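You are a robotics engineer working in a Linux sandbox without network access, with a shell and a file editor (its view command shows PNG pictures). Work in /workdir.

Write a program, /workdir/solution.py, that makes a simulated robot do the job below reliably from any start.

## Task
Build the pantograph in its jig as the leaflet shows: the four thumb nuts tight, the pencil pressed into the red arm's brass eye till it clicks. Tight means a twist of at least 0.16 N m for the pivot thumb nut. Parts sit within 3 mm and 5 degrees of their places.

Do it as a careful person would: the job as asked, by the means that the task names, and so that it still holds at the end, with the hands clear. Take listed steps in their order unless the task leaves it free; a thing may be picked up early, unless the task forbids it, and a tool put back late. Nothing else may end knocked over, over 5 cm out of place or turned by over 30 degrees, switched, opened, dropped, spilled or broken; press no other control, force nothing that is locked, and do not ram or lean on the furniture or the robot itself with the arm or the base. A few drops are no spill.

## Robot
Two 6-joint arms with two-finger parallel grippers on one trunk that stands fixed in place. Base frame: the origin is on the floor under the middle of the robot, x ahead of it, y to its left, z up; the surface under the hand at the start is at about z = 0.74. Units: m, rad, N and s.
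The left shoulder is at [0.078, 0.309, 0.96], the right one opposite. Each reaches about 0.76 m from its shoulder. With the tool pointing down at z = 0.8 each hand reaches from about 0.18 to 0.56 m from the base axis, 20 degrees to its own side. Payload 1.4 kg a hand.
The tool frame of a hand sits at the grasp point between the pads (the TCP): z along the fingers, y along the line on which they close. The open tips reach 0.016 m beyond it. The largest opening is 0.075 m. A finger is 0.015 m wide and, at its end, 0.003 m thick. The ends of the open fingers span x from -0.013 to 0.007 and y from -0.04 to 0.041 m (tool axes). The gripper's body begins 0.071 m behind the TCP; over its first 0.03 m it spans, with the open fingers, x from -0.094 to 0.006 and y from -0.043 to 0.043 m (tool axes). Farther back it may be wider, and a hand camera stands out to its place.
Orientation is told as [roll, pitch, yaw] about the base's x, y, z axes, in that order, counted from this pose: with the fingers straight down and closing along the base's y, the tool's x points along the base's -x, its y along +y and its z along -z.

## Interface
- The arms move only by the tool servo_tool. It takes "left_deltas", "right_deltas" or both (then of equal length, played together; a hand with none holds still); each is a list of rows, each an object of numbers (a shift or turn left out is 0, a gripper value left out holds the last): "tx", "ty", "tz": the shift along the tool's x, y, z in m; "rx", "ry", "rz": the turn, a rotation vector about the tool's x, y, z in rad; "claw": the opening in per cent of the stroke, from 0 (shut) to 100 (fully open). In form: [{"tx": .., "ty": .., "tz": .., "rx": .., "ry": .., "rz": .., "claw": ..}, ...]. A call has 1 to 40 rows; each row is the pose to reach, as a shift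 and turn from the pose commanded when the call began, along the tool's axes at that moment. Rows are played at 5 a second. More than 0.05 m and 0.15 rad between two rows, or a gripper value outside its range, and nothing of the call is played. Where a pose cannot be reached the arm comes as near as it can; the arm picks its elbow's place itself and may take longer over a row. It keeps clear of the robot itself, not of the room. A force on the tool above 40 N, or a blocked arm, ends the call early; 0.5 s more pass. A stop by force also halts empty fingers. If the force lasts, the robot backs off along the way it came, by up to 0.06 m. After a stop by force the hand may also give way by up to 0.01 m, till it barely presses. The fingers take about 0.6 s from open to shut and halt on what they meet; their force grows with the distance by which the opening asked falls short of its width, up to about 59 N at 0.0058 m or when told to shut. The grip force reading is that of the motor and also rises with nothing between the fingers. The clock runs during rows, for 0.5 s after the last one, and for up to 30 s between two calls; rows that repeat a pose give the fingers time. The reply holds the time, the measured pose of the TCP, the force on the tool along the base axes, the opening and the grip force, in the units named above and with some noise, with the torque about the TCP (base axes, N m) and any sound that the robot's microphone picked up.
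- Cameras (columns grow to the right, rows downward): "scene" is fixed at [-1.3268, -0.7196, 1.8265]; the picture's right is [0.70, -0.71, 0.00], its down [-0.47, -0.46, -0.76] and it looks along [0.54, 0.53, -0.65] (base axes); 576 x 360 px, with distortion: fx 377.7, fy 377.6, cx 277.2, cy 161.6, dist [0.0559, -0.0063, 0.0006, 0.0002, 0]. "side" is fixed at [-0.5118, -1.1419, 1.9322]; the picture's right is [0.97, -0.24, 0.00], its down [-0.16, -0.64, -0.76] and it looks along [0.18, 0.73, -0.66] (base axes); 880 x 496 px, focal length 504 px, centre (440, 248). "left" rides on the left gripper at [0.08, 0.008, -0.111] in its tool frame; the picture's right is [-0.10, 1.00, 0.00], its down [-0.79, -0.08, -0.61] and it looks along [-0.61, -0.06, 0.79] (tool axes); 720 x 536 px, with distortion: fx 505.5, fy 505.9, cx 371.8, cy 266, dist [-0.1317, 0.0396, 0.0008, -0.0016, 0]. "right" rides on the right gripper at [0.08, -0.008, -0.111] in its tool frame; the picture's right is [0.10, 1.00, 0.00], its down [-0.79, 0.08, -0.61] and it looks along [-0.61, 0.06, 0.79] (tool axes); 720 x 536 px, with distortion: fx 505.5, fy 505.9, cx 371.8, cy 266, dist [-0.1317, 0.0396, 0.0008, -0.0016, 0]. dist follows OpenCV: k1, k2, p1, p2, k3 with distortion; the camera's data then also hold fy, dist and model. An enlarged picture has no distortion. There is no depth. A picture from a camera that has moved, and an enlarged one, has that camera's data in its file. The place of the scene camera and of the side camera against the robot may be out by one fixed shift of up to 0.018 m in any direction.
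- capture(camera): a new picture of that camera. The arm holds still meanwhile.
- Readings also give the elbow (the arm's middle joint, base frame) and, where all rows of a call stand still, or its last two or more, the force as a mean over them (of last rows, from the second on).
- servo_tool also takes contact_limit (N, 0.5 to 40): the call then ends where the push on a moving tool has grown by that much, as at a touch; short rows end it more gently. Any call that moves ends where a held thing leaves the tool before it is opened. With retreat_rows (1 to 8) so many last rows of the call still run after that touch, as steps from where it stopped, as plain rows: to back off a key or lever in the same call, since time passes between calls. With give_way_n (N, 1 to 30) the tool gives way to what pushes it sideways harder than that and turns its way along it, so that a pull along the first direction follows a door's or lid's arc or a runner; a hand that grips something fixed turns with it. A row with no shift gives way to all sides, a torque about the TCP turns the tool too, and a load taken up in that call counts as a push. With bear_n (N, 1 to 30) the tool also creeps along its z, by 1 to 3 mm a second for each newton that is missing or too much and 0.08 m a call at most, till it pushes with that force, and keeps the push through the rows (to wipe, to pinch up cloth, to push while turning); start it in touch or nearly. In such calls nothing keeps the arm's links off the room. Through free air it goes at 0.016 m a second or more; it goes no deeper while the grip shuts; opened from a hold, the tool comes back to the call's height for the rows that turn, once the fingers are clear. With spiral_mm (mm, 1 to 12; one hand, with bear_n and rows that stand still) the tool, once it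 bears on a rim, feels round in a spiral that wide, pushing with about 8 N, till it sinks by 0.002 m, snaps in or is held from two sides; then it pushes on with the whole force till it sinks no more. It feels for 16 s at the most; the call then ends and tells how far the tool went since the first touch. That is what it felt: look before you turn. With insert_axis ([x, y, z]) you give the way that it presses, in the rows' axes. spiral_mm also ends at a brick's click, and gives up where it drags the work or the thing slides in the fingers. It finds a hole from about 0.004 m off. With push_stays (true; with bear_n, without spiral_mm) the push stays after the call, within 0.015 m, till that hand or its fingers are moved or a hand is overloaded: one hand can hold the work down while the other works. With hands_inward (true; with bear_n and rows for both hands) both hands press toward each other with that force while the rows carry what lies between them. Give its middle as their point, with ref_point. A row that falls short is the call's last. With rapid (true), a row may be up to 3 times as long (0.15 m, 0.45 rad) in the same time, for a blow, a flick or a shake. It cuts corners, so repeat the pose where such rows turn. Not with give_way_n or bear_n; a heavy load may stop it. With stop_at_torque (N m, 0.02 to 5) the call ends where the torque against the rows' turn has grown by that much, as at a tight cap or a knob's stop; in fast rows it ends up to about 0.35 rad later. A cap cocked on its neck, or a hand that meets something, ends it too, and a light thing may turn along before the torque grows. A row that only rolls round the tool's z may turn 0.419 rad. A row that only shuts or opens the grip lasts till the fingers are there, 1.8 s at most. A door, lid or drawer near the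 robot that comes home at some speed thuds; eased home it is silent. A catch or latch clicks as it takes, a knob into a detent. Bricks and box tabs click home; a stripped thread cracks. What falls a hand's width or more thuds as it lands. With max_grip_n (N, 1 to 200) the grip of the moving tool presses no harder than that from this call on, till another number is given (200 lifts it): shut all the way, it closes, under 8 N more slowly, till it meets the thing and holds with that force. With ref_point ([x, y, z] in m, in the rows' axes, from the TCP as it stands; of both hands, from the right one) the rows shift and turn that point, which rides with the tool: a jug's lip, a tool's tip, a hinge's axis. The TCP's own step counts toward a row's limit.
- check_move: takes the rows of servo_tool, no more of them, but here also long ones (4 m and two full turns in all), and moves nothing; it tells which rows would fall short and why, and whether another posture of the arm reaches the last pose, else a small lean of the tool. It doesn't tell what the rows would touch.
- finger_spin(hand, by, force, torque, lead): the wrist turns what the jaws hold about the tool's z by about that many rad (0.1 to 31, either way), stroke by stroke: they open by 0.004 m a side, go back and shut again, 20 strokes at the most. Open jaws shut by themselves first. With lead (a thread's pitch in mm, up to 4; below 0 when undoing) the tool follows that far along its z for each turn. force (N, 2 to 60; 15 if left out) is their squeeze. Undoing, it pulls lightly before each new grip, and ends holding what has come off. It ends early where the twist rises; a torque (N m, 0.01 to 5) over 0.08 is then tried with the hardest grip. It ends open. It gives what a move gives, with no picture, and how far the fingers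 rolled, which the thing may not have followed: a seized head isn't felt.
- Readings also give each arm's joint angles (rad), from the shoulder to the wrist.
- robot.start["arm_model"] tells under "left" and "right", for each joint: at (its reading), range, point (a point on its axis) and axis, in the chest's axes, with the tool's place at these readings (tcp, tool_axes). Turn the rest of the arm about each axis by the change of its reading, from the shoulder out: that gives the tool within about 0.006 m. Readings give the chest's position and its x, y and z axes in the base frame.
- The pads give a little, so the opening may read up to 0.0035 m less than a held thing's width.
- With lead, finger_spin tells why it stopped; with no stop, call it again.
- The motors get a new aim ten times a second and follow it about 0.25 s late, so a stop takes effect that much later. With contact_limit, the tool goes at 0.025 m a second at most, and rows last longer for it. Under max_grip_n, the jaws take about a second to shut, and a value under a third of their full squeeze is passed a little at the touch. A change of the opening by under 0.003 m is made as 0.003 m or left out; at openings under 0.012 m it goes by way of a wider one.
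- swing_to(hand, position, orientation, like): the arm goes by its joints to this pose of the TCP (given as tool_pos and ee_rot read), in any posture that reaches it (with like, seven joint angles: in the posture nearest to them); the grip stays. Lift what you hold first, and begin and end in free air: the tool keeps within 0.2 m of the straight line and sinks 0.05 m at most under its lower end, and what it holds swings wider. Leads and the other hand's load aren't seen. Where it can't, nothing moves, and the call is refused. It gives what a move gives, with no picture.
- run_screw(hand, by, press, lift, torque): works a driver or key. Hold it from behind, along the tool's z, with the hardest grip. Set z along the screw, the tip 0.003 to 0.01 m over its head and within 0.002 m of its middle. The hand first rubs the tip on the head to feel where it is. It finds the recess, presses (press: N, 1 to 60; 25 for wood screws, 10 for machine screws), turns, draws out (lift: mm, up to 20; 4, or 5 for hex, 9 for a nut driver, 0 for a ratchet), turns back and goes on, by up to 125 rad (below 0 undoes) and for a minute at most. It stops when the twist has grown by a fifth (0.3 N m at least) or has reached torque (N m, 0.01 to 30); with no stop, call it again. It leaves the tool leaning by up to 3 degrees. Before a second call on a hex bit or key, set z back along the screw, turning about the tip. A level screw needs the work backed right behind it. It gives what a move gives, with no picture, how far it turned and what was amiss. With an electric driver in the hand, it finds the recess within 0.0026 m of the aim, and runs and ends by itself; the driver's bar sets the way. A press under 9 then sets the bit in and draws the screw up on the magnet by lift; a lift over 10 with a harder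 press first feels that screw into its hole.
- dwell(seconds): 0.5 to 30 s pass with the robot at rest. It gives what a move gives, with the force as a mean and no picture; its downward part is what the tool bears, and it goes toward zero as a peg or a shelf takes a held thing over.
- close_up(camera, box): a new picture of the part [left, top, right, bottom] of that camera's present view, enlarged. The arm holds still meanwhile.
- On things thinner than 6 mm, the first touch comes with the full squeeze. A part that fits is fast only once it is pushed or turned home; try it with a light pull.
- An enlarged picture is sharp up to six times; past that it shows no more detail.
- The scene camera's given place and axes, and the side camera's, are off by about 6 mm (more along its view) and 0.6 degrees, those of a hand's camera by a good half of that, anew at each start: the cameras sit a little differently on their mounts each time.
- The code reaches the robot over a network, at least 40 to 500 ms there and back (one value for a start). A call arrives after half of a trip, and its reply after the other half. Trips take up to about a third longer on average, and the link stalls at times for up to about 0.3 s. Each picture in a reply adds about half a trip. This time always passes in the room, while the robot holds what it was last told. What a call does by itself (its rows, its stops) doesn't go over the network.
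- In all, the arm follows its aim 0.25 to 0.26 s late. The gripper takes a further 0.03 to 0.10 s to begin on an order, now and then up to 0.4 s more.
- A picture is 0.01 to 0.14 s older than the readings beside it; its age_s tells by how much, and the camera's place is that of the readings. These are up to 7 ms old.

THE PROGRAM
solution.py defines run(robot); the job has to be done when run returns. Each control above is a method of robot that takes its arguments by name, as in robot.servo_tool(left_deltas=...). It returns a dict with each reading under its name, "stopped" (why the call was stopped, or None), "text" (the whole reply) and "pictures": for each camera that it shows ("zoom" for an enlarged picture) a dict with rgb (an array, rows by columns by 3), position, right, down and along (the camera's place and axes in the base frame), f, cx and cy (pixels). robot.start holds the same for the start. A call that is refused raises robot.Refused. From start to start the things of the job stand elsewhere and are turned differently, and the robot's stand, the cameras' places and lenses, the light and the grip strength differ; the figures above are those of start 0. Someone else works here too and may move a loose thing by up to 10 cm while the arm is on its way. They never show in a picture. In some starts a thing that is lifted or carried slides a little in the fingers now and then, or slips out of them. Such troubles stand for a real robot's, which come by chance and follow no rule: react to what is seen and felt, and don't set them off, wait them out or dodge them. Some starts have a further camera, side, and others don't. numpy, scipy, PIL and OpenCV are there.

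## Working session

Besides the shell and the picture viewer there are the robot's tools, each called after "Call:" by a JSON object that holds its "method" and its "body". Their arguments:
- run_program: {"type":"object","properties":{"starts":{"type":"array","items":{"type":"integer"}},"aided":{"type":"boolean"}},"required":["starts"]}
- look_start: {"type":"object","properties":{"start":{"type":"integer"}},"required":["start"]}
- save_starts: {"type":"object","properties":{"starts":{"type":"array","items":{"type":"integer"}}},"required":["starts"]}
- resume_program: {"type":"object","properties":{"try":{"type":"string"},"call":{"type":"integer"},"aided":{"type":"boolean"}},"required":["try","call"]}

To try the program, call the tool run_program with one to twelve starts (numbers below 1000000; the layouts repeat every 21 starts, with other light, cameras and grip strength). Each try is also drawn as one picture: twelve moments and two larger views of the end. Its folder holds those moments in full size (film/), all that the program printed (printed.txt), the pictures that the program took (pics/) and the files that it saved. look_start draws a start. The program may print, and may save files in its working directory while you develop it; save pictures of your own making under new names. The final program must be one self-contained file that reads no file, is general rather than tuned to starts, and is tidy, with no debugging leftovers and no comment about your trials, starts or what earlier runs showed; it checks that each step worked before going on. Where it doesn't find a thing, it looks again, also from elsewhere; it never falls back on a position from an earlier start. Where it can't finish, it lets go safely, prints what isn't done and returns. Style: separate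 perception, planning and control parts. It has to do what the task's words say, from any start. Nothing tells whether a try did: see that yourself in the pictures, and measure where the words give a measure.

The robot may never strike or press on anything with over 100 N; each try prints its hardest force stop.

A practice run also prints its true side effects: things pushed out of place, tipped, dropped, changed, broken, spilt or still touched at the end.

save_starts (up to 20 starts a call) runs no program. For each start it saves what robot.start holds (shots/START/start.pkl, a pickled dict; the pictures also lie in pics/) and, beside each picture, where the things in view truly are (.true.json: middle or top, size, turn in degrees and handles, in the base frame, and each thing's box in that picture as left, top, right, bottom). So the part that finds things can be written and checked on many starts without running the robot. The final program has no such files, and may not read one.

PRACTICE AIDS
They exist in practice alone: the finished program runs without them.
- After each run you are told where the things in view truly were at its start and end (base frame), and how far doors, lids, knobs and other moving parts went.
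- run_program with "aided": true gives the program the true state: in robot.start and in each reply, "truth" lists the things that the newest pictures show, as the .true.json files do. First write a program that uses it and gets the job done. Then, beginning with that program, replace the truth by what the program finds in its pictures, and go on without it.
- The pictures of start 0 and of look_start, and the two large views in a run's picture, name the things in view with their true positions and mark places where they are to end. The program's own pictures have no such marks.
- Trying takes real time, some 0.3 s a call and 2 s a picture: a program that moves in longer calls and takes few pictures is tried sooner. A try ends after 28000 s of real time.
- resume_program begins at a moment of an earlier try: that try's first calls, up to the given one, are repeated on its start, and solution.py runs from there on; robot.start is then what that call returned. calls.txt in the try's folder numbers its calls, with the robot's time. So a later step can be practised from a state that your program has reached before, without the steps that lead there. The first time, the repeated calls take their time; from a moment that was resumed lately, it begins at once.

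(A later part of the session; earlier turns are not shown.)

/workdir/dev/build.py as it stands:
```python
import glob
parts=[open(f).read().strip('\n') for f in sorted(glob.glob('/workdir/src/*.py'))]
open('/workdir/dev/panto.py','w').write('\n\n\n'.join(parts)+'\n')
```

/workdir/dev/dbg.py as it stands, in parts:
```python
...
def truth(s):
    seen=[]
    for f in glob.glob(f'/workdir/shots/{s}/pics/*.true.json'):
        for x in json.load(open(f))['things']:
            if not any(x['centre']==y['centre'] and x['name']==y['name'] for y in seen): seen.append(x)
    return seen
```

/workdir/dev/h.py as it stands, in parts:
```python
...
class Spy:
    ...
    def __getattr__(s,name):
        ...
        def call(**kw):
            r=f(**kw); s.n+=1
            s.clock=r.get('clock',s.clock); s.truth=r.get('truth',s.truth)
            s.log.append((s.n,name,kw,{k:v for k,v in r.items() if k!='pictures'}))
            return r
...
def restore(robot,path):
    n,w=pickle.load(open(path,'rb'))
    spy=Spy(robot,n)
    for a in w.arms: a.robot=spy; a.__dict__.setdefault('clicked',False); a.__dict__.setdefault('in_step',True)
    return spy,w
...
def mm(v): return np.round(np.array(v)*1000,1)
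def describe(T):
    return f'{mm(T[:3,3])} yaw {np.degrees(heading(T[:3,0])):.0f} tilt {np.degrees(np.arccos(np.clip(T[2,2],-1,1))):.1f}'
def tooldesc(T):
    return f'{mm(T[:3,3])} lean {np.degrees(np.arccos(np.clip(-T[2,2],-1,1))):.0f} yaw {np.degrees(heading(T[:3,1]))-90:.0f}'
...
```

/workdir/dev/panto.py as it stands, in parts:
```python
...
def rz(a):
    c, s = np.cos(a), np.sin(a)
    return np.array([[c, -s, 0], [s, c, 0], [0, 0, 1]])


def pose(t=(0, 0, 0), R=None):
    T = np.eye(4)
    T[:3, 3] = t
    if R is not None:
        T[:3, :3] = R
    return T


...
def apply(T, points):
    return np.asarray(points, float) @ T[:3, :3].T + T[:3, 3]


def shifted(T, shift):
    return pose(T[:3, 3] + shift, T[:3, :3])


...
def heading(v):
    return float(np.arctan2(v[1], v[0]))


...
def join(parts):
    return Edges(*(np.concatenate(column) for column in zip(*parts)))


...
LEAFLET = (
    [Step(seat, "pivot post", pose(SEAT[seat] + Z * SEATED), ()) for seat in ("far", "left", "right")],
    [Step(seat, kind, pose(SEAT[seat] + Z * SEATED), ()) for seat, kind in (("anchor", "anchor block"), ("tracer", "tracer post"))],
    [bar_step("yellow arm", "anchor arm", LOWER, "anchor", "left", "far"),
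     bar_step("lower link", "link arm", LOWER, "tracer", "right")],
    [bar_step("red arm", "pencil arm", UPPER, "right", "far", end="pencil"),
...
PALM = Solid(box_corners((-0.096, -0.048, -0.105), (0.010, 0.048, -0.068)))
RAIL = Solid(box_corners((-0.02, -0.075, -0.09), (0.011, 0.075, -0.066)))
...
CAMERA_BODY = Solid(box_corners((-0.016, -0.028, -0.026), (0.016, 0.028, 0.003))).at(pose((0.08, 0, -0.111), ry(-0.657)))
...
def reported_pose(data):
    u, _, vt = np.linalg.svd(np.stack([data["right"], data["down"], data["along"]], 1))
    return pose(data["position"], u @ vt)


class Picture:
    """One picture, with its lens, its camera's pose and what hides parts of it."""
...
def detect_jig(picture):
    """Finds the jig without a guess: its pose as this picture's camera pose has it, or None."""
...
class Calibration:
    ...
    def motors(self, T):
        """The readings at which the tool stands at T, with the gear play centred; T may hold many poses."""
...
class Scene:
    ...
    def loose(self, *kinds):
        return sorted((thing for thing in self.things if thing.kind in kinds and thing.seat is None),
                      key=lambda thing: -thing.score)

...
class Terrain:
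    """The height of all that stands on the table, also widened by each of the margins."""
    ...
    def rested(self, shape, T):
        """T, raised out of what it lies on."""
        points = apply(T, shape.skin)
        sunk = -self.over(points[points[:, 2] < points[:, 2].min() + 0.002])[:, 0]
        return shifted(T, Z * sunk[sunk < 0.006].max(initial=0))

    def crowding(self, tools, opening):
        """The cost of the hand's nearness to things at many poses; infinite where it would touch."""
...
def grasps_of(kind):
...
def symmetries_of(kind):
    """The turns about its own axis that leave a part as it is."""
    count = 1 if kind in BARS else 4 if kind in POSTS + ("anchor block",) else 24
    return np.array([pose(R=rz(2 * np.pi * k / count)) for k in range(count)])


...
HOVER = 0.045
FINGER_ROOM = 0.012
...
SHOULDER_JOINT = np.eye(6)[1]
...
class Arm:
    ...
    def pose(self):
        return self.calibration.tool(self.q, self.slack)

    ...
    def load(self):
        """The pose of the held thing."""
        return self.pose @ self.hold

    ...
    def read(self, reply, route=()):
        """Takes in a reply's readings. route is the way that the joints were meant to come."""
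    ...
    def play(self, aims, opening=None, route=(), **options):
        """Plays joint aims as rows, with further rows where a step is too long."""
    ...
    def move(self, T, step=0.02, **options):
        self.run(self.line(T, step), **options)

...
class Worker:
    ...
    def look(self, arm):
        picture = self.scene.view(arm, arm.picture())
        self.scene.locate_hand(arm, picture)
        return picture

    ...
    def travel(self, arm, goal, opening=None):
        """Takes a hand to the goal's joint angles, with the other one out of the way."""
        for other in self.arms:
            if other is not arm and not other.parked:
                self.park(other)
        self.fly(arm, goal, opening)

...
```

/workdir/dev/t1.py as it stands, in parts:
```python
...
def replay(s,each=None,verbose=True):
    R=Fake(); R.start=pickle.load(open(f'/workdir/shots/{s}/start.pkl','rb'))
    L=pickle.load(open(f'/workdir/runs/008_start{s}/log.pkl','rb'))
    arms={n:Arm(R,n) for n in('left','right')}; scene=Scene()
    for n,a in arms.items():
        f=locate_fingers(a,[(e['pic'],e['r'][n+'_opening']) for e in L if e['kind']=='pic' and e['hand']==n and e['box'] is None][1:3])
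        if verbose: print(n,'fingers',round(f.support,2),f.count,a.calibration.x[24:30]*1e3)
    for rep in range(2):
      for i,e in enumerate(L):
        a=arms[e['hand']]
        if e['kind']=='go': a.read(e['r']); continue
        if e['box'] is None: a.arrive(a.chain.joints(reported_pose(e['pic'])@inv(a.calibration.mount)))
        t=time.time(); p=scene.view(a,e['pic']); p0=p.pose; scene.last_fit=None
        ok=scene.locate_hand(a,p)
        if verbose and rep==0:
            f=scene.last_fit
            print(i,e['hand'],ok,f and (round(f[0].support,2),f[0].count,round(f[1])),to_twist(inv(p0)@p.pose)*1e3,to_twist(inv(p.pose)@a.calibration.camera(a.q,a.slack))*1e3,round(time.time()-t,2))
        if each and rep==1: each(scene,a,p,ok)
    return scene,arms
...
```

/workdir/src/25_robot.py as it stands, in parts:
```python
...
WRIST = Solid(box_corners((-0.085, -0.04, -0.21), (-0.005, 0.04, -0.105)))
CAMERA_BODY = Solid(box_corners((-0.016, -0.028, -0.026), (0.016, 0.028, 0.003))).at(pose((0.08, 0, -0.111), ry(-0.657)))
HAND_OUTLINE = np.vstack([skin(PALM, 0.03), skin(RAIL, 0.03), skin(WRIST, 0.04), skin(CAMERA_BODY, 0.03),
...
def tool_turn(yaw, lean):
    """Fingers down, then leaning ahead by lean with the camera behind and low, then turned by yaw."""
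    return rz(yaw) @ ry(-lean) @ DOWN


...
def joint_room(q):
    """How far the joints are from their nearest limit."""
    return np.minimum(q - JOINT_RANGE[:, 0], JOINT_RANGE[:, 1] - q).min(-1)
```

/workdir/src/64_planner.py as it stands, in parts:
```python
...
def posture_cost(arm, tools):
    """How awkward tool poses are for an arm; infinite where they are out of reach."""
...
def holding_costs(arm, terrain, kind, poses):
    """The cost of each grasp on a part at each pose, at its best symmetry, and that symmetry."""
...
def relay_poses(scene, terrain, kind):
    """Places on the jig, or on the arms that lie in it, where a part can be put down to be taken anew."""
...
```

```bash
cd /workdir; python dev/build.py; cat > dev/q1.py <<'E'
exec(open('/workdir/dev/h.py').read())
n,w=pickle.load(open('/workdir/runs/036_start1/ck_right_nut.pkl','rb'))
S=w.scene
for t in S.things: print(t.kind,t.seat,describe(t.pose),round(t.score,2))
print(describe(S.jig))
goal=S.jig@LEAFLET[4][3].place
for t in S.loose('thumb nut'):
    terrain=Terrain(S,t)
    rp=relay_poses(S,terrain,t.kind); print([mm(p[:3,3]) for p in rp])
    for arm in w.arms:
        c,_=holding_costs(arm,terrain,t.kind,[terrain.rested(t.shape,t.pose),goal]+rp)
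        print(arm.name); print(c)
E
python dev/q1.py; tail -30 runs/036_start1/printed.txt; cat dev/lay.py; cat dev/p1.py; cat dev/s1.py
```

```text
post holder None [ 515.6 -295.3  739.9] yaw 90 tilt 0.5 0.84
tracer post tracer [343.3  39.7 744. ] yaw -0 tilt 0.0 0.68
pivot post far [557.8  39.1 744. ] yaw 90 tilt 0.0 0.77
thumb nut left nut [450.8 129.4 786. ] yaw 120 tilt 0.0 0.79
anchor block anchor [343.8 219.7 744. ] yaw 180 tilt 0.0 0.83
thumb nut right nut [450.3 -50.6 786. ] yaw -30 tilt 0.0 0.78
thumb nut None [ 734.7 -300.7  739.5] yaw -0 tilt 1.4 0.65
link arm lower link [396.8  -5.4 774. ] yaw 140 tilt 0.0 0.88
link arm upper link [397.   84.6 780. ] yaw -140 tilt 0.0 0.78
pencil arm red arm [450.3 -50.6 780. ] yaw -140 tilt 0.0 0.83
pencil in stand None [ 457.6 -416.8  742.7] yaw 8 tilt 0.3 0.72
pivot post left [450.8 129.4 744. ] yaw 90 tilt 0.0 0.76
pivot post right [450.3 -50.6 744. ] yaw 90 tilt 0.0 0.67
anchor arm yellow arm [450.8 129.4 774. ] yaw 140 tilt 0.0 0.75
thumb nut far nut [557.8  39.1 786. ] yaw 30 tilt 0.0 0.8
[343.3  39.7 760. ] yaw -0 tilt 0.0
[array([368.1, -35.4, 760. ]), array([368.5, 114.6, 760. ]), array([ 449.9, -110.6,  760. ]), array([450.3,  39.4, 760. ]), array([450.7, 189.4, 760. ]), array([ 532.9, -110.8,  760. ]), array([533.1, -35.8, 760. ]), array([533.5, 114.2, 760. ]), array([533.7, 189.2, 760. ])]
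right
[[inf inf inf inf inf inf inf inf inf inf inf inf inf inf inf inf]
 [1.1 0.6 0.4 0.3 0.1 0.  0.1 0.2 0.4 0.5 0.7 0.8 0.9 1.1 1.4 1.5]
 [4.8 1.9 1.4 0.5 0.2 0.  0.1 0.3 0.4 0.5 0.7 1.  1.1 1.3 inf inf]
 [3.9 1.3 1.  1.2 1.3 2.8 0.8 0.7 1.3 1.7 1.8 2.  2.2 2.  inf inf]
 [1.3 0.6 0.4 0.3 0.2 0.4 0.5 0.4 0.7 0.8 1.  1.1 1.4 1.5 inf inf]
 [inf inf 1.6 1.  1.  inf 0.1 0.2 0.4 0.5 0.7 1.  3.7 inf inf inf]
 [inf inf inf inf inf inf inf inf inf 1.6 1.7 3.8 4.6 inf inf inf]
 [1.3 0.9 0.8 0.7 0.9 1.2 0.1 0.3 0.4 0.5 0.7 0.9 1.7 1.9 inf inf]
 [2.2 1.4 1.5 2.7 inf inf 1.4 0.7 0.8 1.  1.1 1.3 4.2 inf inf inf]
 [inf inf inf inf inf inf inf inf inf 1.5 3.7 inf inf inf inf inf]
 [inf inf inf inf inf inf inf inf inf inf inf inf inf inf inf inf]]
left
[[inf inf inf inf inf inf inf inf inf inf inf inf inf inf inf inf]
 [1.  0.5 0.3 0.1 0.  0.  0.1 0.2 0.4 0.5 0.7 0.8 0.9 1.1 1.4 1.5]
 [3.7 1.  0.6 0.4 0.3 0.2 0.5 0.6 0.8 1.2 1.2 1.6 1.9 1.9 inf inf]
 [5.9 1.9 1.5 0.8 0.4 0.2 0.1 0.2 0.4 0.5 0.7 0.8 0.9 1.3 inf inf]
 [inf inf inf inf inf inf inf 0.6 1.2 1.5 1.7 4.4 5.  inf inf inf]
 [inf inf 0.8 0.5 0.4 0.  0.1 0.2 0.4 0.5 0.7 1.  3.8 inf inf inf]
 [1.2 0.5 0.3 0.1 0.2 0.3 0.5 0.5 0.8 0.9 1.1 1.2 1.4 1.6 inf inf]
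 [inf inf inf inf inf inf inf inf inf 0.8 1.  1.  inf inf inf inf]
 [inf inf inf inf inf inf inf 1.6 1.4 1.5 4.3 inf inf inf inf inf]
 [2.1 1.1 1.  0.9 1.  1.3 0.6 0.6 0.8 0.9 1.  1.4 4.2 inf inf inf]
 [1.2 0.8 0.6 0.6 0.5 0.1 0.1 0.2 0.4 0.5 0.7 0.9 1.  1.4 inf inf]]
[698 1265s]   stroke 0.06 0.0247 [0.8, 0.1, 2.9] 
[702 1276s]   stroke 0.06 0.0247 [-0.3, -0.3, 0.3] 
[704 1285s]   stroke 0.03 0.0243 [0.8, 0.3, 1.7] 
[707 1295s]   stroke 0.02 0.0251 [-2.9, -2.4, 4.2] 
[709 1305s]   stroke 0.05 0.0243 [0.5, -1.4, -1.5] 
[711 1314s]   stroke 0.07 0.0247 [-3.4, -3.9, 2.6] 
[713 1323s]   stroke 0.06 0.0247 [-5.5, -3.1, -0.4] 
[715 1332s]   stroke 0.06 0.0243 [-2.9, -2.0, -0.8] 
[717 1342s]   stroke 0.05 0.0251 [-2.3, -2.5, 3.5] 
[719 1351s]   stroke 0.03 0.0243 [-4.1, -2.0, 2.1] 
[721 1360s]   stroke 0.04 0.0243 [-3.5, -3.4, 3.0] 
[725 1371s]   stroke 0.04 0.0251 [-0.6, -0.9, 1.7] 
[727 1380s]   stroke 0.05 0.0243 [-2.0, -2.0, -0.4] 
[729 1389s]   stroke 0.06 0.0247 [-0.1, -0.8, 2.3] 
[732 1399s]   stroke 0.08 0.0247 [-1.8, -2.0, -0.3] 
[735 1409s]   stroke 0.04 0.0243 [-4.9, -3.0, 2.6] 
[737 1418s]   stroke 0.04 0.0251 [-3.4, -3.6, 3.3] 
[739 1428s]   stroke 0.1 0.0243 [-1.4, -3.1, 3.6] 
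[741 1437s]   stroke 0.63 0.0243 [-1.8, -3.7, 0.9] 
[743 1446s]   stroke 0.45 0.0243 [-3.0, -3.1, 4.1] 
  truth ([0.45, -0.06, 0.793], 25.0, 0, [0.786, 0.8])
[ck right_nut call 746 t=1449]
Traceback (most recent call last):
  File "solution.py", line 9, in run
    m,t=get(w,step,ims); arm=m.arm
        ~~~^^^^^^^^^^^^
  File "<string>", line 58, in get
  File "<string>", line 66, in get1
  File "<string>", line 48, in choose
ValueError: min() iterable argument is empty
import json,pickle,numpy as np
for s in range(21):
    T={}
    import glob
    seen=[]
    for f in glob.glob(f'shots/{s}/pics/*.true.json'):
        for x in json.load(open(f))['things']:
            if not any(x['centre']==y['centre'] and x['name']==y['name'] for y in seen): seen.append(x)
    g=lambda n:' '.join(f"({x['centre'][0]*100:.0f},{x['centre'][1]*100:.0f}"+(f" L{x['yaw']:.0f}" if x['tilt']>3 else '')+')' for x in seen if x['name']==n)
    a=[x for x in seen if x['name']=='anchor arm'][0]
    print(s,'P',g('pivot post'),'T',g('tracer post'),'A',g('anchor block'),'N',g('pivot thumb nut'),'pen',g('pantograph pencil'),'Y',g('anchor arm'),a['yaw'])
exec(open('/workdir/dev/h.py').read())
n,w=pickle.load(open(sys.argv[1],'rb'))
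S=w.scene
print(describe(S.jig))
for t in S.things: print(t.kind,round(t.score,2),describe(t.pose), mm(apply(inv(S.jig),apply(t.pose,t.shape.middle))))
def seat(name): return S.jig@pose(SEAT[name]-Z*JIG_THICKNESS)
for kind,s in(('pivot post','right'),('tracer post','tracer'),('anchor block','anchor')):
    for t in S.loose(kind)[:3]:
        t0=time.time(); m=plan_move(S,w.arms,t,seat(s))
        print(kind,mm(t.middle), m and (round(m.cost,1),m.arm.name,m.final,m.grasp.width,tooldesc(t.pose@m.grasp.tool),'->',tooldesc(m.goal@m.grasp.tool)),round(time.time()-t0,1))
exec(open('/workdir/dev/h.py').read())
n,w=pickle.load(open('/workdir/runs/023_start1/ck_upper_link.pkl','rb')); S=w.scene
for a in w.arms: print(a.name,mm(a.calibration.x[:6]),mm(a.calibration.x[18:24])); a.calibration=Calibration(a.chain,a.calibration.mount)
S.things=[t for t in S.things if t.seat]; J0=S.jig.copy(); rel=[inv(J0)@t.pose for t in S.things]; base=list(S.things)
for x,y in((0.342,0.03),(0.39,0),(0.42,0),(0.442,0),(0.442,0.05),(0.452,0)):
    S.jig=pose((x,y,0.76)); S.things=list(base)
    for t,r in zip(base,rel): t.pose=S.jig@r
    out=[]
    for step in LEAFLET[4]:
        nut=Thing('thumb nut',S.jig@step.place); nut.seat=step.name; S.things.append(nut); t0=time.time()
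        p=plan_strokes(S,w.arms,nut,apply(nut.pose,Z*WHEEL))
        out.append(f'{step.name}: '+(f'{p.arm.name[0]} c{p.cost:.1f} L{np.degrees(p.lean):.0f} {np.degrees(p.first):.0f}..{np.degrees(p.last):.0f}' if p else 'None'))
    print(x,y,out,round(time.time()-t0,1))
```

View /workdir/start0/pics/000_side.png

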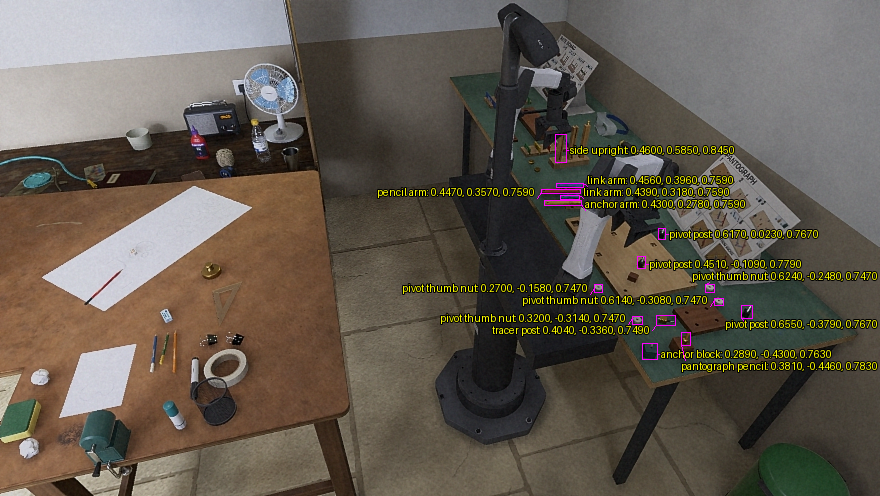

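```bash
cd /workdir; cat > dev/q1.py <<'E'
exec(open('/workdir/dev/h.py').read())
n,w=pickle.load(open('/workdir/runs/036_start1/ck_right_nut.pkl','rb'))
S=w.scene
t=S.loose('thumb nut')[0]
terrain=Terrain(S,t); arm=w.arms[0]
T=terrain.rested(t.shape,t.pose); print(describe(T))
for g in grasps_of('thumb nut')[8:]:
    tools=T@symmetries_of('thumb nut')@g.tool
    pc=posture_cost(arm,tools); up=tools.copy(); up[:,2,3]+=HOVER; pu=posture_cost(arm,up); cr=terrain.crowding(tools,g.width+FINGER_ROOM)
    k=np.isfinite(pc)
    print(tooldesc(tools[0]),pc[k],pu[k],cr[k])
    k=np.argmax(joint_room(arm.calibration.motors(tools))); print(np.round(arm.calibration.motors(tools)[k]*100))
h=terrain.height; cv2.imwrite('/workdir/m1.png',np.clip((h-0.73)*3000,0,255)[::-1,::-1])
print(np.round(arm.calibration.x*1000))
E
python dev/q1.py; python dev/lay.py
```

```text
[ 734.7 -300.7  740.2] yaw -0 tilt 1.4
[ 729.7 -300.8  758.8] lean 36 yaw -0 [] [] []
[ -0. 154.  24.  77. 158.  -1.]
[ 729.7 -300.8  758.5] lean 42 yaw -0 [] [] []
[ -0. 156.  24.  64. 158.  -1.]
[ 729.5 -300.8  758.2] lean 47 yaw -0 [] [] []
[ -0. 150.  42.  44. 158.  -1.]
[ 729.4 -300.8  757.9] lean 51 yaw -0 [1.1 2.9 2.5] [1.1 3.2 2.8] [inf inf inf]
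[ -0. 137.  73.  19. 158.  -1.]
[ 729.3 -300.8  757.5] lean 55 yaw -0 [0.9 1.  1. ] [0.9 1.  1. ] [inf inf inf]
[ -0. 132.  89.   1. 158.  -0.]
[ 729.3 -300.8  757. ] lean 59 yaw -0 [0.9 1.  1.7 1.3 1. ] [0.9 1.  1.3 1.3 1. ] [inf inf inf inf inf]
[ -0. 129. 101. -15. 158.  -0.]
[ 729.4 -300.8  756.5] lean 63 yaw -0 [1.  1.  1.3 1.2 1. ] [1.  1.  1.2 1.2 1. ] [inf inf inf inf inf]
[ -0. 127. 110. -30. 158.  -0.]
[ 729.6 -300.8  756.1] lean 66 yaw -0 [1.1 1.1 1.3 1.2 1.1] [1.1 1.1 1.2 1.2 1.1] [inf inf inf inf inf]
[ -0. 127. 116. -40. 158.  -0.]
[ -1.  -4.  -8. -39. -32.   4.   0.   1.   2.   9.   5.   0.   2.   0.   0.   0.   2.   1.  -5.   4.   2.  -2. -13. -13.  -0.  -3.   1.   2.  -7.   6.   0.  -1.  -0.
  -1.  -1.  -1.]
0 P (66,-38) (45,-11 L30) (62,2) T (40,-34 L-14) A (29,-43) N (62,-25) (61,-31) (32,-31) (27,-16) pen (38,-45) Y (43,28) 168.0
1 P (66,-7) (40,-28) (64,-43) T (33,-35 L130) A (62,-21) N (37,-33) (30,-42) (51,-21) (73,-31) pen (46,-43) Y (41,33) 166.0
2 P (76,-7) (65,-7) (59,-12) T (42,-20 L96) A (40,-28) N (34,5) (68,-26) (35,-16) (34,-4) pen (49,-32) Y (47,42) 156.0
3 P (41,-38) (72,-29) (38,-33 L-22) T (44,-25 L122) A (33,14) N (43,-19) (42,-28) (35,-25) (62,-37) pen (48,-35) Y (44,36) 180.0
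4 P (72,-39) (58,-26) (45,-27) T (75,-22 L-165) A (81,-27) N (74,-44) (45,-48) (49,-33) (37,-6) pen (43,-41) Y (56,26) 179.0
5 P (28,-41) (40,-29) (42,-33) T (54,-24 L91) A (35,-32) N (29,-33) (27,-7) (44,-47) (66,-29) pen (52,-47) Y (55,26) -166.0
6 P (70,-7) (74,-4 L62) (42,-25) T (63,-21 L74) A (74,-34) N (59,-38) (40,-43) (39,-19) (37,-31) pen (52,-40) Y (56,30) 180.0
7 P (36,-39) (36,-30) (68,-27) T (69,-36 L-59) A (49,-45) N (30,-37) (31,-28) (61,-44) (40,-28) pen (42,-45) Y (39,28) 167.0
8 P (39,-13) (44,-24) (75,10) T (48,-27 L35) A (38,-1) N (71,-11) (75,-30) (40,-20) pen (60,-31) Y (47,42) 156.0
9 P (61,-38) (41,-36) (60,-27) T (63,-10 L140) A (68,-41) N (36,-33) (54,-27) (50,-45) (30,-29) pen (35,-42) Y (56,25) 176.0
10 P (78,-37) (52,-22) (42,-37) T (70,4 L-76) A (34,-30) N (67,-15) (37,-38) (34,-14) (35,-25) pen (42,-28) Y (52,32) -165.0
11 P (64,-31) (55,-30) (61,-35) T (40,-41 L107) A (38,-34) N (65,-11) (31,-42) (66,-46) (45,-31) pen (41,-52) Y (46,21) -165.0
12 P (77,-31) (38,-32) (48,-48) T (45,-42 L22) A (33,-4) N (74,-24) (33,-36) (36,-27) (36,-45) pen (43,-48) Y (47,27) 169.0
13 P (30,21) (32,-3) (44,-2) T (62,13 L130) A (29,3) N (27,-5) (37,-3) (50,-1) (64,-4) pen (40,-10) Y (49,49) 180.0
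14 P (57,-17 L-6) (65,-6) (47,-30) T (45,-21 L-156) A (65,-35) N (40,-31) (32,-18) (46,-18) (44,-36) pen (57,-37) Y (46,37) 155.0
15 P (59,-32) (52,-12) (43,-22) T (51,-16 L-19) A (38,2) N (62,-12) (39,-14) (38,-32) (47,-16) pen (50,-26) Y (49,42) -158.0
16 P (70,-23) (37,-28) (45,-20) T (49,-33 L33) A (33,3) N (43,-35) (35,-37) (36,-23) (56,-34) pen (44,-28) Y (55,40) -151.0
17 P (68,1) (63,38 L-85) (41,-10) T (29,10 L172) A (32,4) N (41,3) (45,8) (63,18) (52,-13) pen (33,-4) Y (39,63) -170.0
18 P (66,-33) (41,-20 L-7) (69,7) T (60,-18 L158) A (34,-3) N (38,-21) (42,-28) (50,-36) (47,-25) pen (56,-36) Y (50,38) 173.0
19 P (48,-29 L143) (38,-41) (44,-32) T (44,-27 L-165) A (76,-30) N (36,-29) (35,-16) (35,-37) (46,-29) pen (45,-41) Y (40,29) 156.0
20 P (57,-44) (66,-36) (36,-41) T (31,-31 L-28) A (64,-22) N (52,-41) (46,-28) (54,-20) (32,-9) pen (46,-40) Y (50,30) 180.0[ WARN:0@0.787] global loadsave.cpp:1063 imwrite_ Unsupported depth image for selected encoder is fallbacked to CV_8U.
```

View /workdir/m1.png

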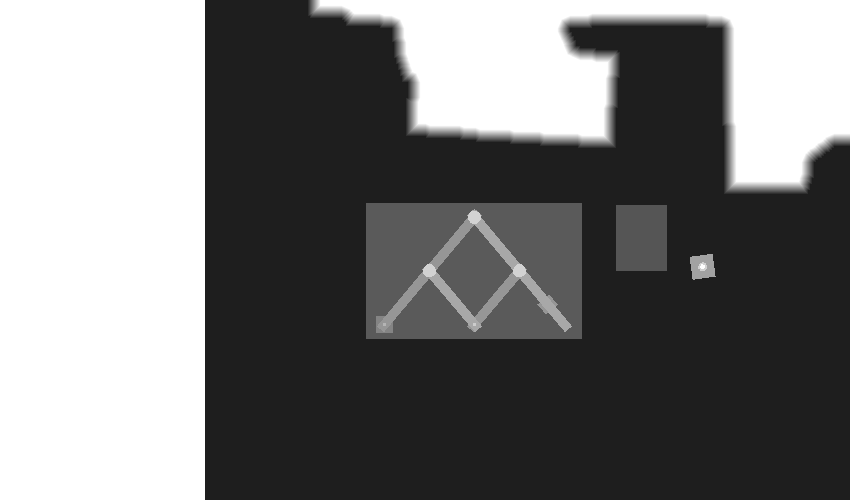

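```bash
cd /workdir; cat > solution.py <<'E'
exec(open('/workdir/dev/h.py').read())
def run(robot):
    spy,w=restore(robot,'/workdir/runs/021_start1/ck_prep.pkl'); S=w.scene; arm=w.arms[0]
    try:
        for lean,spin in ((60,0),(70,0),(80,0),(90,0),(70,25),(70,-25),(70,45),(70,70),(70,90),(60,90)):
            R=tool_turn(0.35,np.radians(lean))@rz(np.radians(spin))
            cam=np.vstack([CAMERA_BODY.corners,RAIL.corners,PALM.corners]); low=cam[(cam@R[2]).argmin()]
            spot=apply(S.jig,(0.12,-0.02,0))
            T=pose(spot-R@low,R)
            q=arm.calibration.motors(T); print(lean,spin,'low',mm(low),'room',round(joint_room(q),2),mm(T[:3,3]))
            w.travel(arm,arm.calibration.motors(shifted(T,Z*0.04)),0.0)
            w.look(arm)
            arm.move(shifted(T,Z*0.012),0.01)
            out=[]
            for k in range(6):
                arm.play([arm.aim+SHOULDER_JOINT*0.016])
                rep=spy.log[-1][3]
                out.append((mm(apply(arm.pose,low)[2]-0.76),rep['right_contact_force'][2]))
                if k>1 and out[-2][0]-out[-1][0]<1.5: break
            print('   ',' '.join(f'{a:.1f}/{b}' for a,b in out),'R2',np.round(arm.pose[2,:3]*1000),'z',mm(arm.pose[2,3]-0.76))
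            arm.move(shifted(arm.pose,Z*0.05),0.015)
    except Exception:
        traceback.print_exc(file=sys.stdout)
E
```

```text
(no output)
```

Call:
{"method": "resume_program", "body": {"try": "runs/021_start1", "call": 44}}

```text
start 1: the program ran to its end; ended at 200 s after 90 calls; force stops 0; side effects: none; picture: runs/037_start1/film.png
truly, at the start (base frame, m): pivot post middle [0.662, -0.073, 0.767], turned -110.0 degrees; tracer post middle [0.331, -0.348, 0.749], turned 130.0 degrees; pivot post middle [0.404, -0.282, 0.767], turned -15.0 degrees; pivot post middle [0.644, -0.43, 0.767], turned -164.0 degrees; anchor block middle [0.619, -0.208, 0.763], turned -94.0 degrees; anchor arm middle [0.414, 0.329, 0.759], turned 166.0 degrees; link arm middle [0.424, 0.368, 0.759], turned 166.0 degrees; pencil arm middle [0.433, 0.407, 0.759], turned 166.0 degrees; link arm middle [0.442, 0.446, 0.759], turned 166.0 degrees; pivot thumb nut middle [0.371, -0.326, 0.747], turned 71.0 degrees; pivot thumb nut middle [0.301, -0.415, 0.747], turned -74.0 degrees; pivot thumb nut middle [0.51, -0.214, 0.747], turned 128.0 degrees; pivot thumb nut middle [0.734, -0.313, 0.747], turned -58.0 degrees; pantograph pencil middle [0.457, -0.427, 0.783], turned -82.0 degrees; arm rest middle [0.428, 0.388, 0.748], turned -104.0 degrees; post holder middle [0.515, -0.305, 0.749], turned -90.0 degrees
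truly, at the end (base frame, m): pivot post middle [0.662, -0.073, 0.767], turned -110.0 degrees; tracer post middle [0.331, -0.348, 0.749], turned 130.0 degrees; pivot post middle [0.404, -0.282, 0.767], turned -15.0 degrees; pivot post middle [0.644, -0.43, 0.767], turned -164.0 degrees; anchor block middle [0.619, -0.208, 0.763], turned -94.0 degrees; anchor arm middle [0.414, 0.329, 0.759], turned 166.0 degrees; link arm middle [0.424, 0.368, 0.759], turned 166.0 degrees; pencil arm middle [0.433, 0.407, 0.759], turned 166.0 degrees; link arm middle [0.442, 0.446, 0.759], turned 166.0 degrees; pivot thumb nut middle [0.371, -0.326, 0.747], turned 71.0 degrees; pivot thumb nut middle [0.301, -0.415, 0.747], turned -74.0 degrees; pivot thumb nut middle [0.51, -0.214, 0.747], turned 128.0 degrees; pivot thumb nut middle [0.734, -0.313, 0.747], turned -58.0 degrees; pantograph pencil middle [0.457, -0.427, 0.783], turned -82.0 degrees; leaflet middle [0.801, -0.046, 0.873], turned -94.0 degrees; side upright middle [0.46, 0.635, 0.845], turned -90.0 degrees
60 0 low [ 108.5  -28.  -121.8] room 0.41 [603.7 100.5 793.1]
    7.3/1.6 -2.0/0.7 -7.8/7.4 -8.2/7.3 R2 [-851.  -14. -525.] z 19.7
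70 0 low [ 108.5  -28.  -121.8] room 0.69 [596.   97.7 820.3]
    4.2/1.7 -2.1/1.5 -8.3/5.8 -8.5/7.2 R2 [-928.  -14. -373.] z 46.4
80 0 low [ 108.5  -28.  -121.8] room 0.75 [584.   93.3 845.7]
    3.9/1.3 -4.0/1.0 -8.6/7.0 -9.0/8.5 R2 [-978.  -11. -207.] z 71.7
90 0 low [ 108.5  -28.  -121.8] room 0.43 [568.1  87.5 868.5]
    4.2/1.8 0.3/1.9 -8.3/2.6 -8.7/6.0 R2 [-999.  -15.  -33.] z 95.3
70 25 low [ 108.5  -28.  -121.8] room 0.83 [613.2  52.3 821.9]
    5.3/1.7 -3.3/1.6 -11.2/1.7 -13.9/4.8 -14.3/7.3 R2 [-842.  379. -384.] z 40.9
70 -25 low [ 108.5   28.  -121.8] room 0.66 [599.1  90.8 821.9]
    6.3/1.8 -3.8/1.8 -11.9/1.4 -19.2/3.4 -19.5/5.7 R2 [-821. -408. -399.] z 32.4
70 45 low [ 108.5  -28.  -121.8] room 0.87 [621.3  16.5 809.1]
    7.7/1.3 -0.1/1.6 -9.4/0.9 -13.9/4.2 -14.3/5.2 R2 [-655.  649. -386.] z 28.1
70 70 low [ 11. -75. -66.] room 0.67 [540.1  63.7 807.2]
    4.8/1.7 -2.4/1.2 -9.5/1.8 -14.2/1.7 -24.8/1.4 -29.9/2.1 R2 [-333.  848. -413.] z 10.1
70 90 low [-20. -75. -66.] room 0.34 [538.7  68.2 807.9]
    4.3/2.4 -2.7/2.2 -9.8/1.9 -15.8/1.9 -23.9/1.7 -29.0/3.7 R2 [ -21.  912. -409.] z 11.9
60 90 low [-20. -75. -66.] room 0.3 [545.3  70.6 792. ]
    3.5/1.7 -3.2/1.6 -9.9/1.7 -16.2/2.2 -17.0/4.2 R2 [ -15.  843. -537.] z 10.5
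```

```bash
cd /workdir; sed -i 's/CAMERA_BODY = Solid(box_corners((-0.016, -0.028, -0.026), (0.016, 0.028, 0.003)))/CAMERA_BODY = Solid(box_corners((-0.016, -0.02, -0.022), (0.008, 0.02, 0.003)))/' src/25_robot.py; python dev/build.py; python - <<'E'
exec(open('/workdir/dev/h.py').read())
for s in (0,4,13,17):
    for x in truth(s): print(s,{k:v for k,v in x.items() if k in('name','centre','yaw','tilt','size','foot_top_z')})
print(truth(4)[0])
for s in range(21):
    print(s,[(x['name'],x['centre'],x['yaw']) for x in truth(s) if x['name'] in('post holder','leaflet')])
E
```

```text
0 {'name': 'pivot post', 'centre': [0.655, -0.379, 0.767], 'size': [0.018, 0.018, 0.054], 'yaw': -139.0, 'tilt': 0, 'foot_top_z': [0.74, 0.793]}
0 {'name': 'tracer post', 'centre': [0.404, -0.336, 0.749], 'size': [0.018, 0.018, 0.054], 'yaw': -14.0, 'tilt': 90, 'foot_top_z': [0.74, 0.758]}
0 {'name': 'pivot post', 'centre': [0.451, -0.109, 0.779], 'size': [0.018, 0.018, 0.054], 'yaw': 30.0, 'tilt': 6, 'foot_top_z': [0.751, 0.807]}
0 {'name': 'pivot post', 'centre': [0.617, 0.023, 0.767], 'size': [0.018, 0.018, 0.054], 'yaw': -125.0, 'tilt': 0, 'foot_top_z': [0.74, 0.793]}
0 {'name': 'anchor block', 'centre': [0.289, -0.43, 0.763], 'size': [0.032, 0.032, 0.046], 'yaw': -24.0, 'tilt': 0, 'foot_top_z': [0.74, 0.786]}
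0 {'name': 'anchor arm', 'centre': [0.43, 0.278, 0.759], 'size': [0.304, 0.018, 0.006], 'yaw': 168.0, 'tilt': 0, 'foot_top_z': [0.756, 0.762]}
0 {'name': 'link arm', 'centre': [0.439, 0.318, 0.759], 'size': [0.164, 0.018, 0.006], 'yaw': 168.0, 'tilt': 0, 'foot_top_z': [0.756, 0.762]}
0 {'name': 'pencil arm', 'centre': [0.447, 0.357, 0.759], 'size': [0.304, 0.018, 0.006], 'yaw': 168.0, 'tilt': 0, 'foot_top_z': [0.756, 0.762]}
0 {'name': 'link arm', 'centre': [0.456, 0.396, 0.759], 'size': [0.164, 0.018, 0.006], 'yaw': 168.0, 'tilt': 0, 'foot_top_z': [0.756, 0.762]}
0 {'name': 'pivot thumb nut', 'centre': [0.624, -0.248, 0.747], 'size': [0.026, 0.026, 0.014], 'yaw': 178.0, 'tilt': 0, 'foot_top_z': [0.74, 0.754]}
0 {'name': 'pivot thumb nut', 'centre': [0.614, -0.308, 0.747], 'size': [0.026, 0.026, 0.014], 'yaw': 130.0, 'tilt': 0, 'foot_top_z': [0.74, 0.754]}
0 {'name': 'pivot thumb nut', 'centre': [0.32, -0.314, 0.747], 'size': [0.026, 0.026, 0.014], 'yaw': -70.0, 'tilt': 0, 'foot_top_z': [0.74, 0.754]}
0 {'name': 'pivot thumb nut', 'centre': [0.27, -0.158, 0.747], 'size': [0.026, 0.026, 0.014], 'yaw': 70.0, 'tilt': 0, 'foot_top_z': [0.74, 0.754]}
0 {'name': 'pantograph pencil', 'centre': [0.381, -0.446, 0.783], 'size': [0.016, 0.016, 0.081], 'yaw': -97.0, 'tilt': 0, 'foot_top_z': [0.743, 0.824]}
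0 {'name': 'brass thumb nut', 'centre': [0.355, 0.56, 0.747], 'size': [0.026, 0.026, 0.014], 'yaw': -90.0, 'tilt': 0, 'foot_top_z': [0.74, 0.754]}
0 {'name': 'side upright', 'centre': [0.46, 0.585, 0.845], 'size': [0.02, 0.02, 0.199], 'yaw': -90.0, 'tilt': 0, 'foot_top_z': [0.746, 0.945]}
4 {'name': 'pivot post', 'centre': [0.721, -0.389, 0.767], 'size': [0.018, 0.018, 0.054], 'yaw': -29.0, 'tilt': 0, 'foot_top_z': [0.74, 0.793]}
4 {'name': 'tracer post', 'centre': [0.751, -0.222, 0.749], 'size': [0.018, 0.018, 0.054], 'yaw': -165.0, 'tilt': 90, 'foot_top_z': [0.74, 0.758]}
4 {'name': 'pivot post', 'centre': [0.579, -0.261, 0.767], 'size': [0.018, 0.018, 0.054], 'yaw': 107.0, 'tilt': 0, 'foot_top_z': [0.74, 0.793]}
4 {'name': 'pivot post', 'centre': [0.453, -0.27, 0.767], 'size': [0.018, 0.018, 0.054], 'yaw': 13.0, 'tilt': 0, 'foot_top_z': [0.74, 0.793]}
4 {'name': 'anchor block', 'centre': [0.81, -0.268, 0.763], 'size': [0.032, 0.032, 0.046], 'yaw': -150.0, 'tilt': 0, 'foot_top_z': [0.74, 0.786]}
4 {'name': 'anchor arm', 'centre': [0.565, 0.259, 0.759], 'size': [0.304, 0.018, 0.006], 'yaw': 179.0, 'tilt': 0, 'foot_top_z': [0.756, 0.762]}
4 {'name': 'link arm', 'centre': [0.565, 0.299, 0.759], 'size': [0.164, 0.018, 0.006], 'yaw': 179.0, 'tilt': 0, 'foot_top_z': [0.756, 0.762]}
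4 {'name': 'pencil arm', 'centre': [0.566, 0.339, 0.759], 'size': [0.304, 0.018, 0.006], 'yaw': 179.0, 'tilt': 0, 'foot_top_z': [0.756, 0.762]}
4 {'name': 'link arm', 'centre': [0.566, 0.379, 0.759], 'size': [0.164, 0.018, 0.006], 'yaw': 179.0, 'tilt': 0, 'foot_top_z': [0.756, 0.762]}
4 {'name': 'pivot thumb nut', 'centre': [0.737, -0.443, 0.747], 'size': [0.026, 0.026, 0.014], 'yaw': 18.0, 'tilt': 0, 'foot_top_z': [0.74, 0.754]}
4 {'name': 'pivot thumb nut', 'centre': [0.446, -0.476, 0.747], 'size': [0.026, 0.026, 0.014], 'yaw': -36.0, 'tilt': 0, 'foot_top_z': [0.74, 0.754]}
4 {'name': 'pivot thumb nut', 'centre': [0.491, -0.332, 0.747], 'size': [0.026, 0.026, 0.014], 'yaw': 172.0, 'tilt': 0, 'foot_top_z': [0.74, 0.754]}
4 {'name': 'pivot thumb nut', 'centre': [0.373, -0.063, 0.747], 'size': [0.026, 0.026, 0.014], 'yaw': -100.0, 'tilt': 0, 'foot_top_z': [0.74, 0.754]}
4 {'name': 'pantograph pencil', 'centre': [0.43, -0.413, 0.783], 'size': [0.016, 0.016, 0.081], 'yaw': -111.0, 'tilt': 0, 'foot_top_z': [0.743, 0.824]}
4 {'name': 'brass thumb nut', 'centre': [0.455, 0.56, 0.747], 'size': [0.026, 0.026, 0.014], 'yaw': -90.0, 'tilt': 0, 'foot_top_z': [0.74, 0.754]}
4 {'name': 'pencil stand', 'centre': [0.43, -0.413, 0.762], 'size': [0.044, 0.044, 0.044], 'yaw': -111.0, 'tilt': 0, 'foot_top_z': [0.74, 0.784]}
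13 {'name': 'pivot post', 'centre': [0.295, 0.211, 0.767], 'size': [0.018, 0.018, 0.054], 'yaw': 26.0, 'tilt': 0, 'foot_top_z': [0.74, 0.793]}
13 {'name': 'tracer post', 'centre': [0.62, 0.128, 0.749], 'size': [0.018, 0.018, 0.054], 'yaw': 130.0, 'tilt': 90, 'foot_top_z': [0.74, 0.758]}
13 {'name': 'pivot post', 'centre': [0.324, -0.029, 0.767], 'size': [0.018, 0.018, 0.054], 'yaw': 92.0, 'tilt': 0, 'foot_top_z': [0.74, 0.793]}
13 {'name': 'pivot post', 'centre': [0.438, -0.023, 0.767], 'size': [0.018, 0.018, 0.054], 'yaw': 64.0, 'tilt': 0, 'foot_top_z': [0.74, 0.793]}
13 {'name': 'anchor block', 'centre': [0.292, 0.03, 0.763], 'size': [0.032, 0.032, 0.046], 'yaw': 148.0, 'tilt': 0, 'foot_top_z': [0.74, 0.786]}
13 {'name': 'anchor arm', 'centre': [0.49, 0.489, 0.759], 'size': [0.304, 0.018, 0.006], 'yaw': 180.0, 'tilt': 0, 'foot_top_z': [0.756, 0.762]}
13 {'name': 'link arm', 'centre': [0.49, 0.529, 0.759], 'size': [0.164, 0.018, 0.006], 'yaw': 180.0, 'tilt': 0, 'foot_top_z': [0.756, 0.762]}
13 {'name': 'pencil arm', 'centre': [0.491, 0.569, 0.759], 'size': [0.304, 0.018, 0.006], 'yaw': 180.0, 'tilt': 0, 'foot_top_z': [0.756, 0.762]}
13 {'name': 'link arm', 'centre': [0.491, 0.609, 0.759], 'size': [0.164, 0.018, 0.006], 'yaw': 180.0, 'tilt': 0, 'foot_top_z': [0.756, 0.762]}
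13 {'name': 'pivot thumb nut', 'centre': [0.272, -0.049, 0.747], 'size': [0.026, 0.026, 0.014], 'yaw': 65.0, 'tilt': 0, 'foot_top_z': [0.74, 0.754]}
13 {'name': 'pivot thumb nut', 'centre': [0.367, -0.03, 0.747], 'size': [0.026, 0.026, 0.014], 'yaw': -177.0, 'tilt': 0, 'foot_top_z': [0.74, 0.754]}
13 {'name': 'pivot thumb nut', 'centre': [0.5, -0.014, 0.747], 'size': [0.026, 0.026, 0.014], 'yaw': 59.0, 'tilt': 0, 'foot_top_z': [0.74, 0.754]}
13 {'name': 'pivot thumb nut', 'centre': [0.64, -0.041, 0.747], 'size': [0.026, 0.026, 0.014], 'yaw': 72.0, 'tilt': 0, 'foot_top_z': [0.74, 0.754]}
13 {'name': 'pantograph pencil', 'centre': [0.401, -0.101, 0.783], 'size': [0.016, 0.016, 0.081], 'yaw': -119.0, 'tilt': 0, 'foot_top_z': [0.743, 0.824]}
13 {'name': 'pencil stand', 'centre': [0.401, -0.101, 0.762], 'size': [0.044, 0.044, 0.044], 'yaw': -119.0, 'tilt': 0, 'foot_top_z': [0.74, 0.784]}
13 {'name': 'arm rest', 'centre': [0.49, 0.549, 0.748], 'size': [0.16, 0.14, 0.016], 'yaw': -90.0, 'tilt': 0, 'foot_top_z': [0.74, 0.756]}
17 {'name': 'pivot post', 'centre': [0.685, 0.013, 0.767], 'size': [0.018, 0.018, 0.054], 'yaw': 95.0, 'tilt': 0, 'foot_top_z': [0.74, 0.793]}
17 {'name': 'tracer post', 'centre': [0.29, 0.102, 0.749], 'size': [0.018, 0.018, 0.054], 'yaw': 172.0, 'tilt': 90, 'foot_top_z': [0.74, 0.758]}
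17 {'name': 'pivot post', 'centre': [0.634, 0.375, 0.749], 'size': [0.018, 0.018, 0.054], 'yaw': -85.0, 'tilt': 90, 'foot_top_z': [0.74, 0.758]}
17 {'name': 'pivot post', 'centre': [0.408, -0.098, 0.767], 'size': [0.018, 0.018, 0.054], 'yaw': 59.0, 'tilt': 0, 'foot_top_z': [0.74, 0.793]}
17 {'name': 'anchor block', 'centre': [0.321, 0.04, 0.763], 'size': [0.032, 0.032, 0.046], 'yaw': -19.0, 'tilt': 0, 'foot_top_z': [0.74, 0.786]}
17 {'name': 'anchor arm', 'centre': [0.393, 0.634, 0.759], 'size': [0.304, 0.018, 0.006], 'yaw': -170.0, 'tilt': 0, 'foot_top_z': [0.756, 0.762]}
17 {'name': 'link arm', 'centre': [0.386, 0.673, 0.759], 'size': [0.164, 0.018, 0.006], 'yaw': -170.0, 'tilt': 0, 'foot_top_z': [0.756, 0.762]}
17 {'name': 'pencil arm', 'centre': [0.378, 0.713, 0.759], 'size': [0.304, 0.018, 0.006], 'yaw': -170.0, 'tilt': 0, 'foot_top_z': [0.756, 0.762]}
17 {'name': 'link arm', 'centre': [0.371, 0.752, 0.759], 'size': [0.164, 0.018, 0.006], 'yaw': -170.0, 'tilt': 0, 'foot_top_z': [0.756, 0.762]}
17 {'name': 'pivot thumb nut', 'centre': [0.41, 0.029, 0.747], 'size': [0.026, 0.026, 0.014], 'yaw': -169.0, 'tilt': 0, 'foot_top_z': [0.74, 0.754]}
17 {'name': 'pivot thumb nut', 'centre': [0.454, 0.08, 0.747], 'size': [0.026, 0.026, 0.014], 'yaw': -70.0, 'tilt': 0, 'foot_top_z': [0.74, 0.754]}
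17 {'name': 'pivot thumb nut', 'centre': [0.632, 0.177, 0.747], 'size': [0.026, 0.026, 0.014], 'yaw': -99.0, 'tilt': 0, 'foot_top_z': [0.74, 0.754]}
17 {'name': 'pivot thumb nut', 'centre': [0.524, -0.133, 0.747], 'size': [0.026, 0.026, 0.014], 'yaw': -86.0, 'tilt': 0, 'foot_top_z': [0.74, 0.754]}
17 {'name': 'pantograph pencil', 'centre': [0.331, -0.035, 0.783], 'size': [0.016, 0.016, 0.081], 'yaw': -111.0, 'tilt': 0, 'foot_top_z': [0.743, 0.824]}
17 {'name': 'pencil stand', 'centre': [0.331, -0.035, 0.762], 'size': [0.044, 0.044, 0.044], 'yaw': -111.0, 'tilt': 0, 'foot_top_z': [0.74, 0.784]}
17 {'name': 'arm rest', 'centre': [0.382, 0.693, 0.748], 'size': [0.16, 0.14, 0.016], 'yaw': -80.0, 'tilt': 0, 'foot_top_z': [0.74, 0.756]}
{'name': 'pivot post', 'centre': [0.721, -0.389, 0.767], 'size': [0.018, 0.018, 0.054], 'yaw': -29.0, 'tilt': 0, 'foot_top_z': [0.74, 0.793], 'box': [183, 168, 192, 180]}
0 []
1 [('post holder', [0.515, -0.305, 0.749], -90.0)]
2 []
3 []
4 []
5 []
6 []
7 [('post holder', [0.515, -0.355, 0.749], -90.0)]
8 []
9 []
10 []
11 []
12 []
13 []
14 [('post holder', [0.565, -0.255, 0.749], -90.0)]
15 []
16 []
17 []
18 [('post holder', [0.565, -0.255, 0.749], -90.0)]
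19 []
20 []
```

```bash
cd /workdir; python - <<'E'
exec(open('/workdir/dev/h.py').read())
known=('pivot post','tracer post','anchor block','anchor arm','link arm','pencil arm','pivot thumb nut','pantograph pencil','pencil stand','arm rest')
for s in range(21):
    st=pickle.load(open(f'shots/{s}/start.pkl','rb')); js=[]
    for cam,d in st['pictures'].items():
        try: f=detect_jig(Picture(d,reported_pose(d)))
        except Exception as e: f=None
        if f: js.append((cam,np.round(f.pose[:2,3]*1000),round(np.degrees(heading(f.pose[:,0])))))
    print(s,[(x['name'][:7],x['centre'][:2]) for x in truth(s) if x['name'] not in known][:2],js)
E
```

```text
0 [('brass t', [0.355, 0.56]), ('side up', [0.46, 0.585])] [('right', array([334., -17.]), 0), ('side', array([342., -10.]), 0)]
1 [('post ho', [0.515, -0.305])] [('right', array([328.,  23.]), 1), ('left', array([333.,  34.]), -1), ('side', array([337.,  40.]), 0)]
2 [] [('left', array([381., 133.]), -6), ('side', array([390., 119.]), 0)]
3 [('brass t', [0.405, 0.66])] [('scene', array([399.,  80.]), 0), ('side', array([380., 102.]), 0)]
4 [('brass t', [0.455, 0.56])] [('right', array([436., -19.]), 2), ('left', array([444., -14.]), 0)]
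5 [('brass t', [0.355, 0.56]), ('side up', [0.46, 0.585])] [('right', array([310., -23.]), 5), ('left', array([347., -12.]), 0)]
6 [('brass t', [0.455, 0.61])] [('right', array([408.,  25.]), 6), ('side', array([434.,  22.]), 0)]
7 [('post ho', [0.515, -0.355])] [('right', array([356., -26.]), -4), ('left', array([344., -34.]), 4), ('side', array([347., -16.]), 0)]
8 [] [('scene', array([436., 141.]), -1), ('left', array([442., 133.]), 0), ('side', array([438., 131.]), 0)]
9 [('brass t', [0.355, 0.56])] [('scene', array([345., -38.]), -1), ('side', array([326., -17.]), 0)]
10 [('brass t', [0.405, 0.61])] [('side', array([366.,  22.]), 0)]
11 [('brass t', [0.355, 0.51]), ('side up', [0.46, 0.535])] [('scene', array([353., -64.]), 0), ('right', array([329., -66.]), 3), ('side', array([344., -58.]), 0)]
12 [('brass t', [0.405, 0.56])] [('scene', array([385., -18.]), 0), ('right', array([395., -13.]), 0), ('side', array([404., -22.]), 0)]
13 [] [('scene', array([344., 214.]), 0), ('left', array([351., 222.]), 2), ('side', array([351., 238.]), 0)]
14 [('post ho', [0.565, -0.255])] [('left', array([379.,  73.]), -1)]
15 [('brass t', [0.455, 0.71])] [('scene', array([445., 116.]), 0)]
16 [] [('scene', array([417.,  64.]), 0), ('right', array([385.,  78.]), 3)]
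17 [] [('left', array([337., 322.]), -1)]
18 [('post ho', [0.565, -0.255])] [('scene', array([395.,  73.]), -1), ('left', array([391.,  80.]), 2), ('side', array([384.,  91.]), 0)]
19 [('brass t', [0.405, 0.56])] [('right', array([385., -24.]), 0), ('side', array([383., -43.]), -1)]
20 [] [('right', array([388.,  17.]), -2), ('side', array([381.,  24.]), 0)]
```

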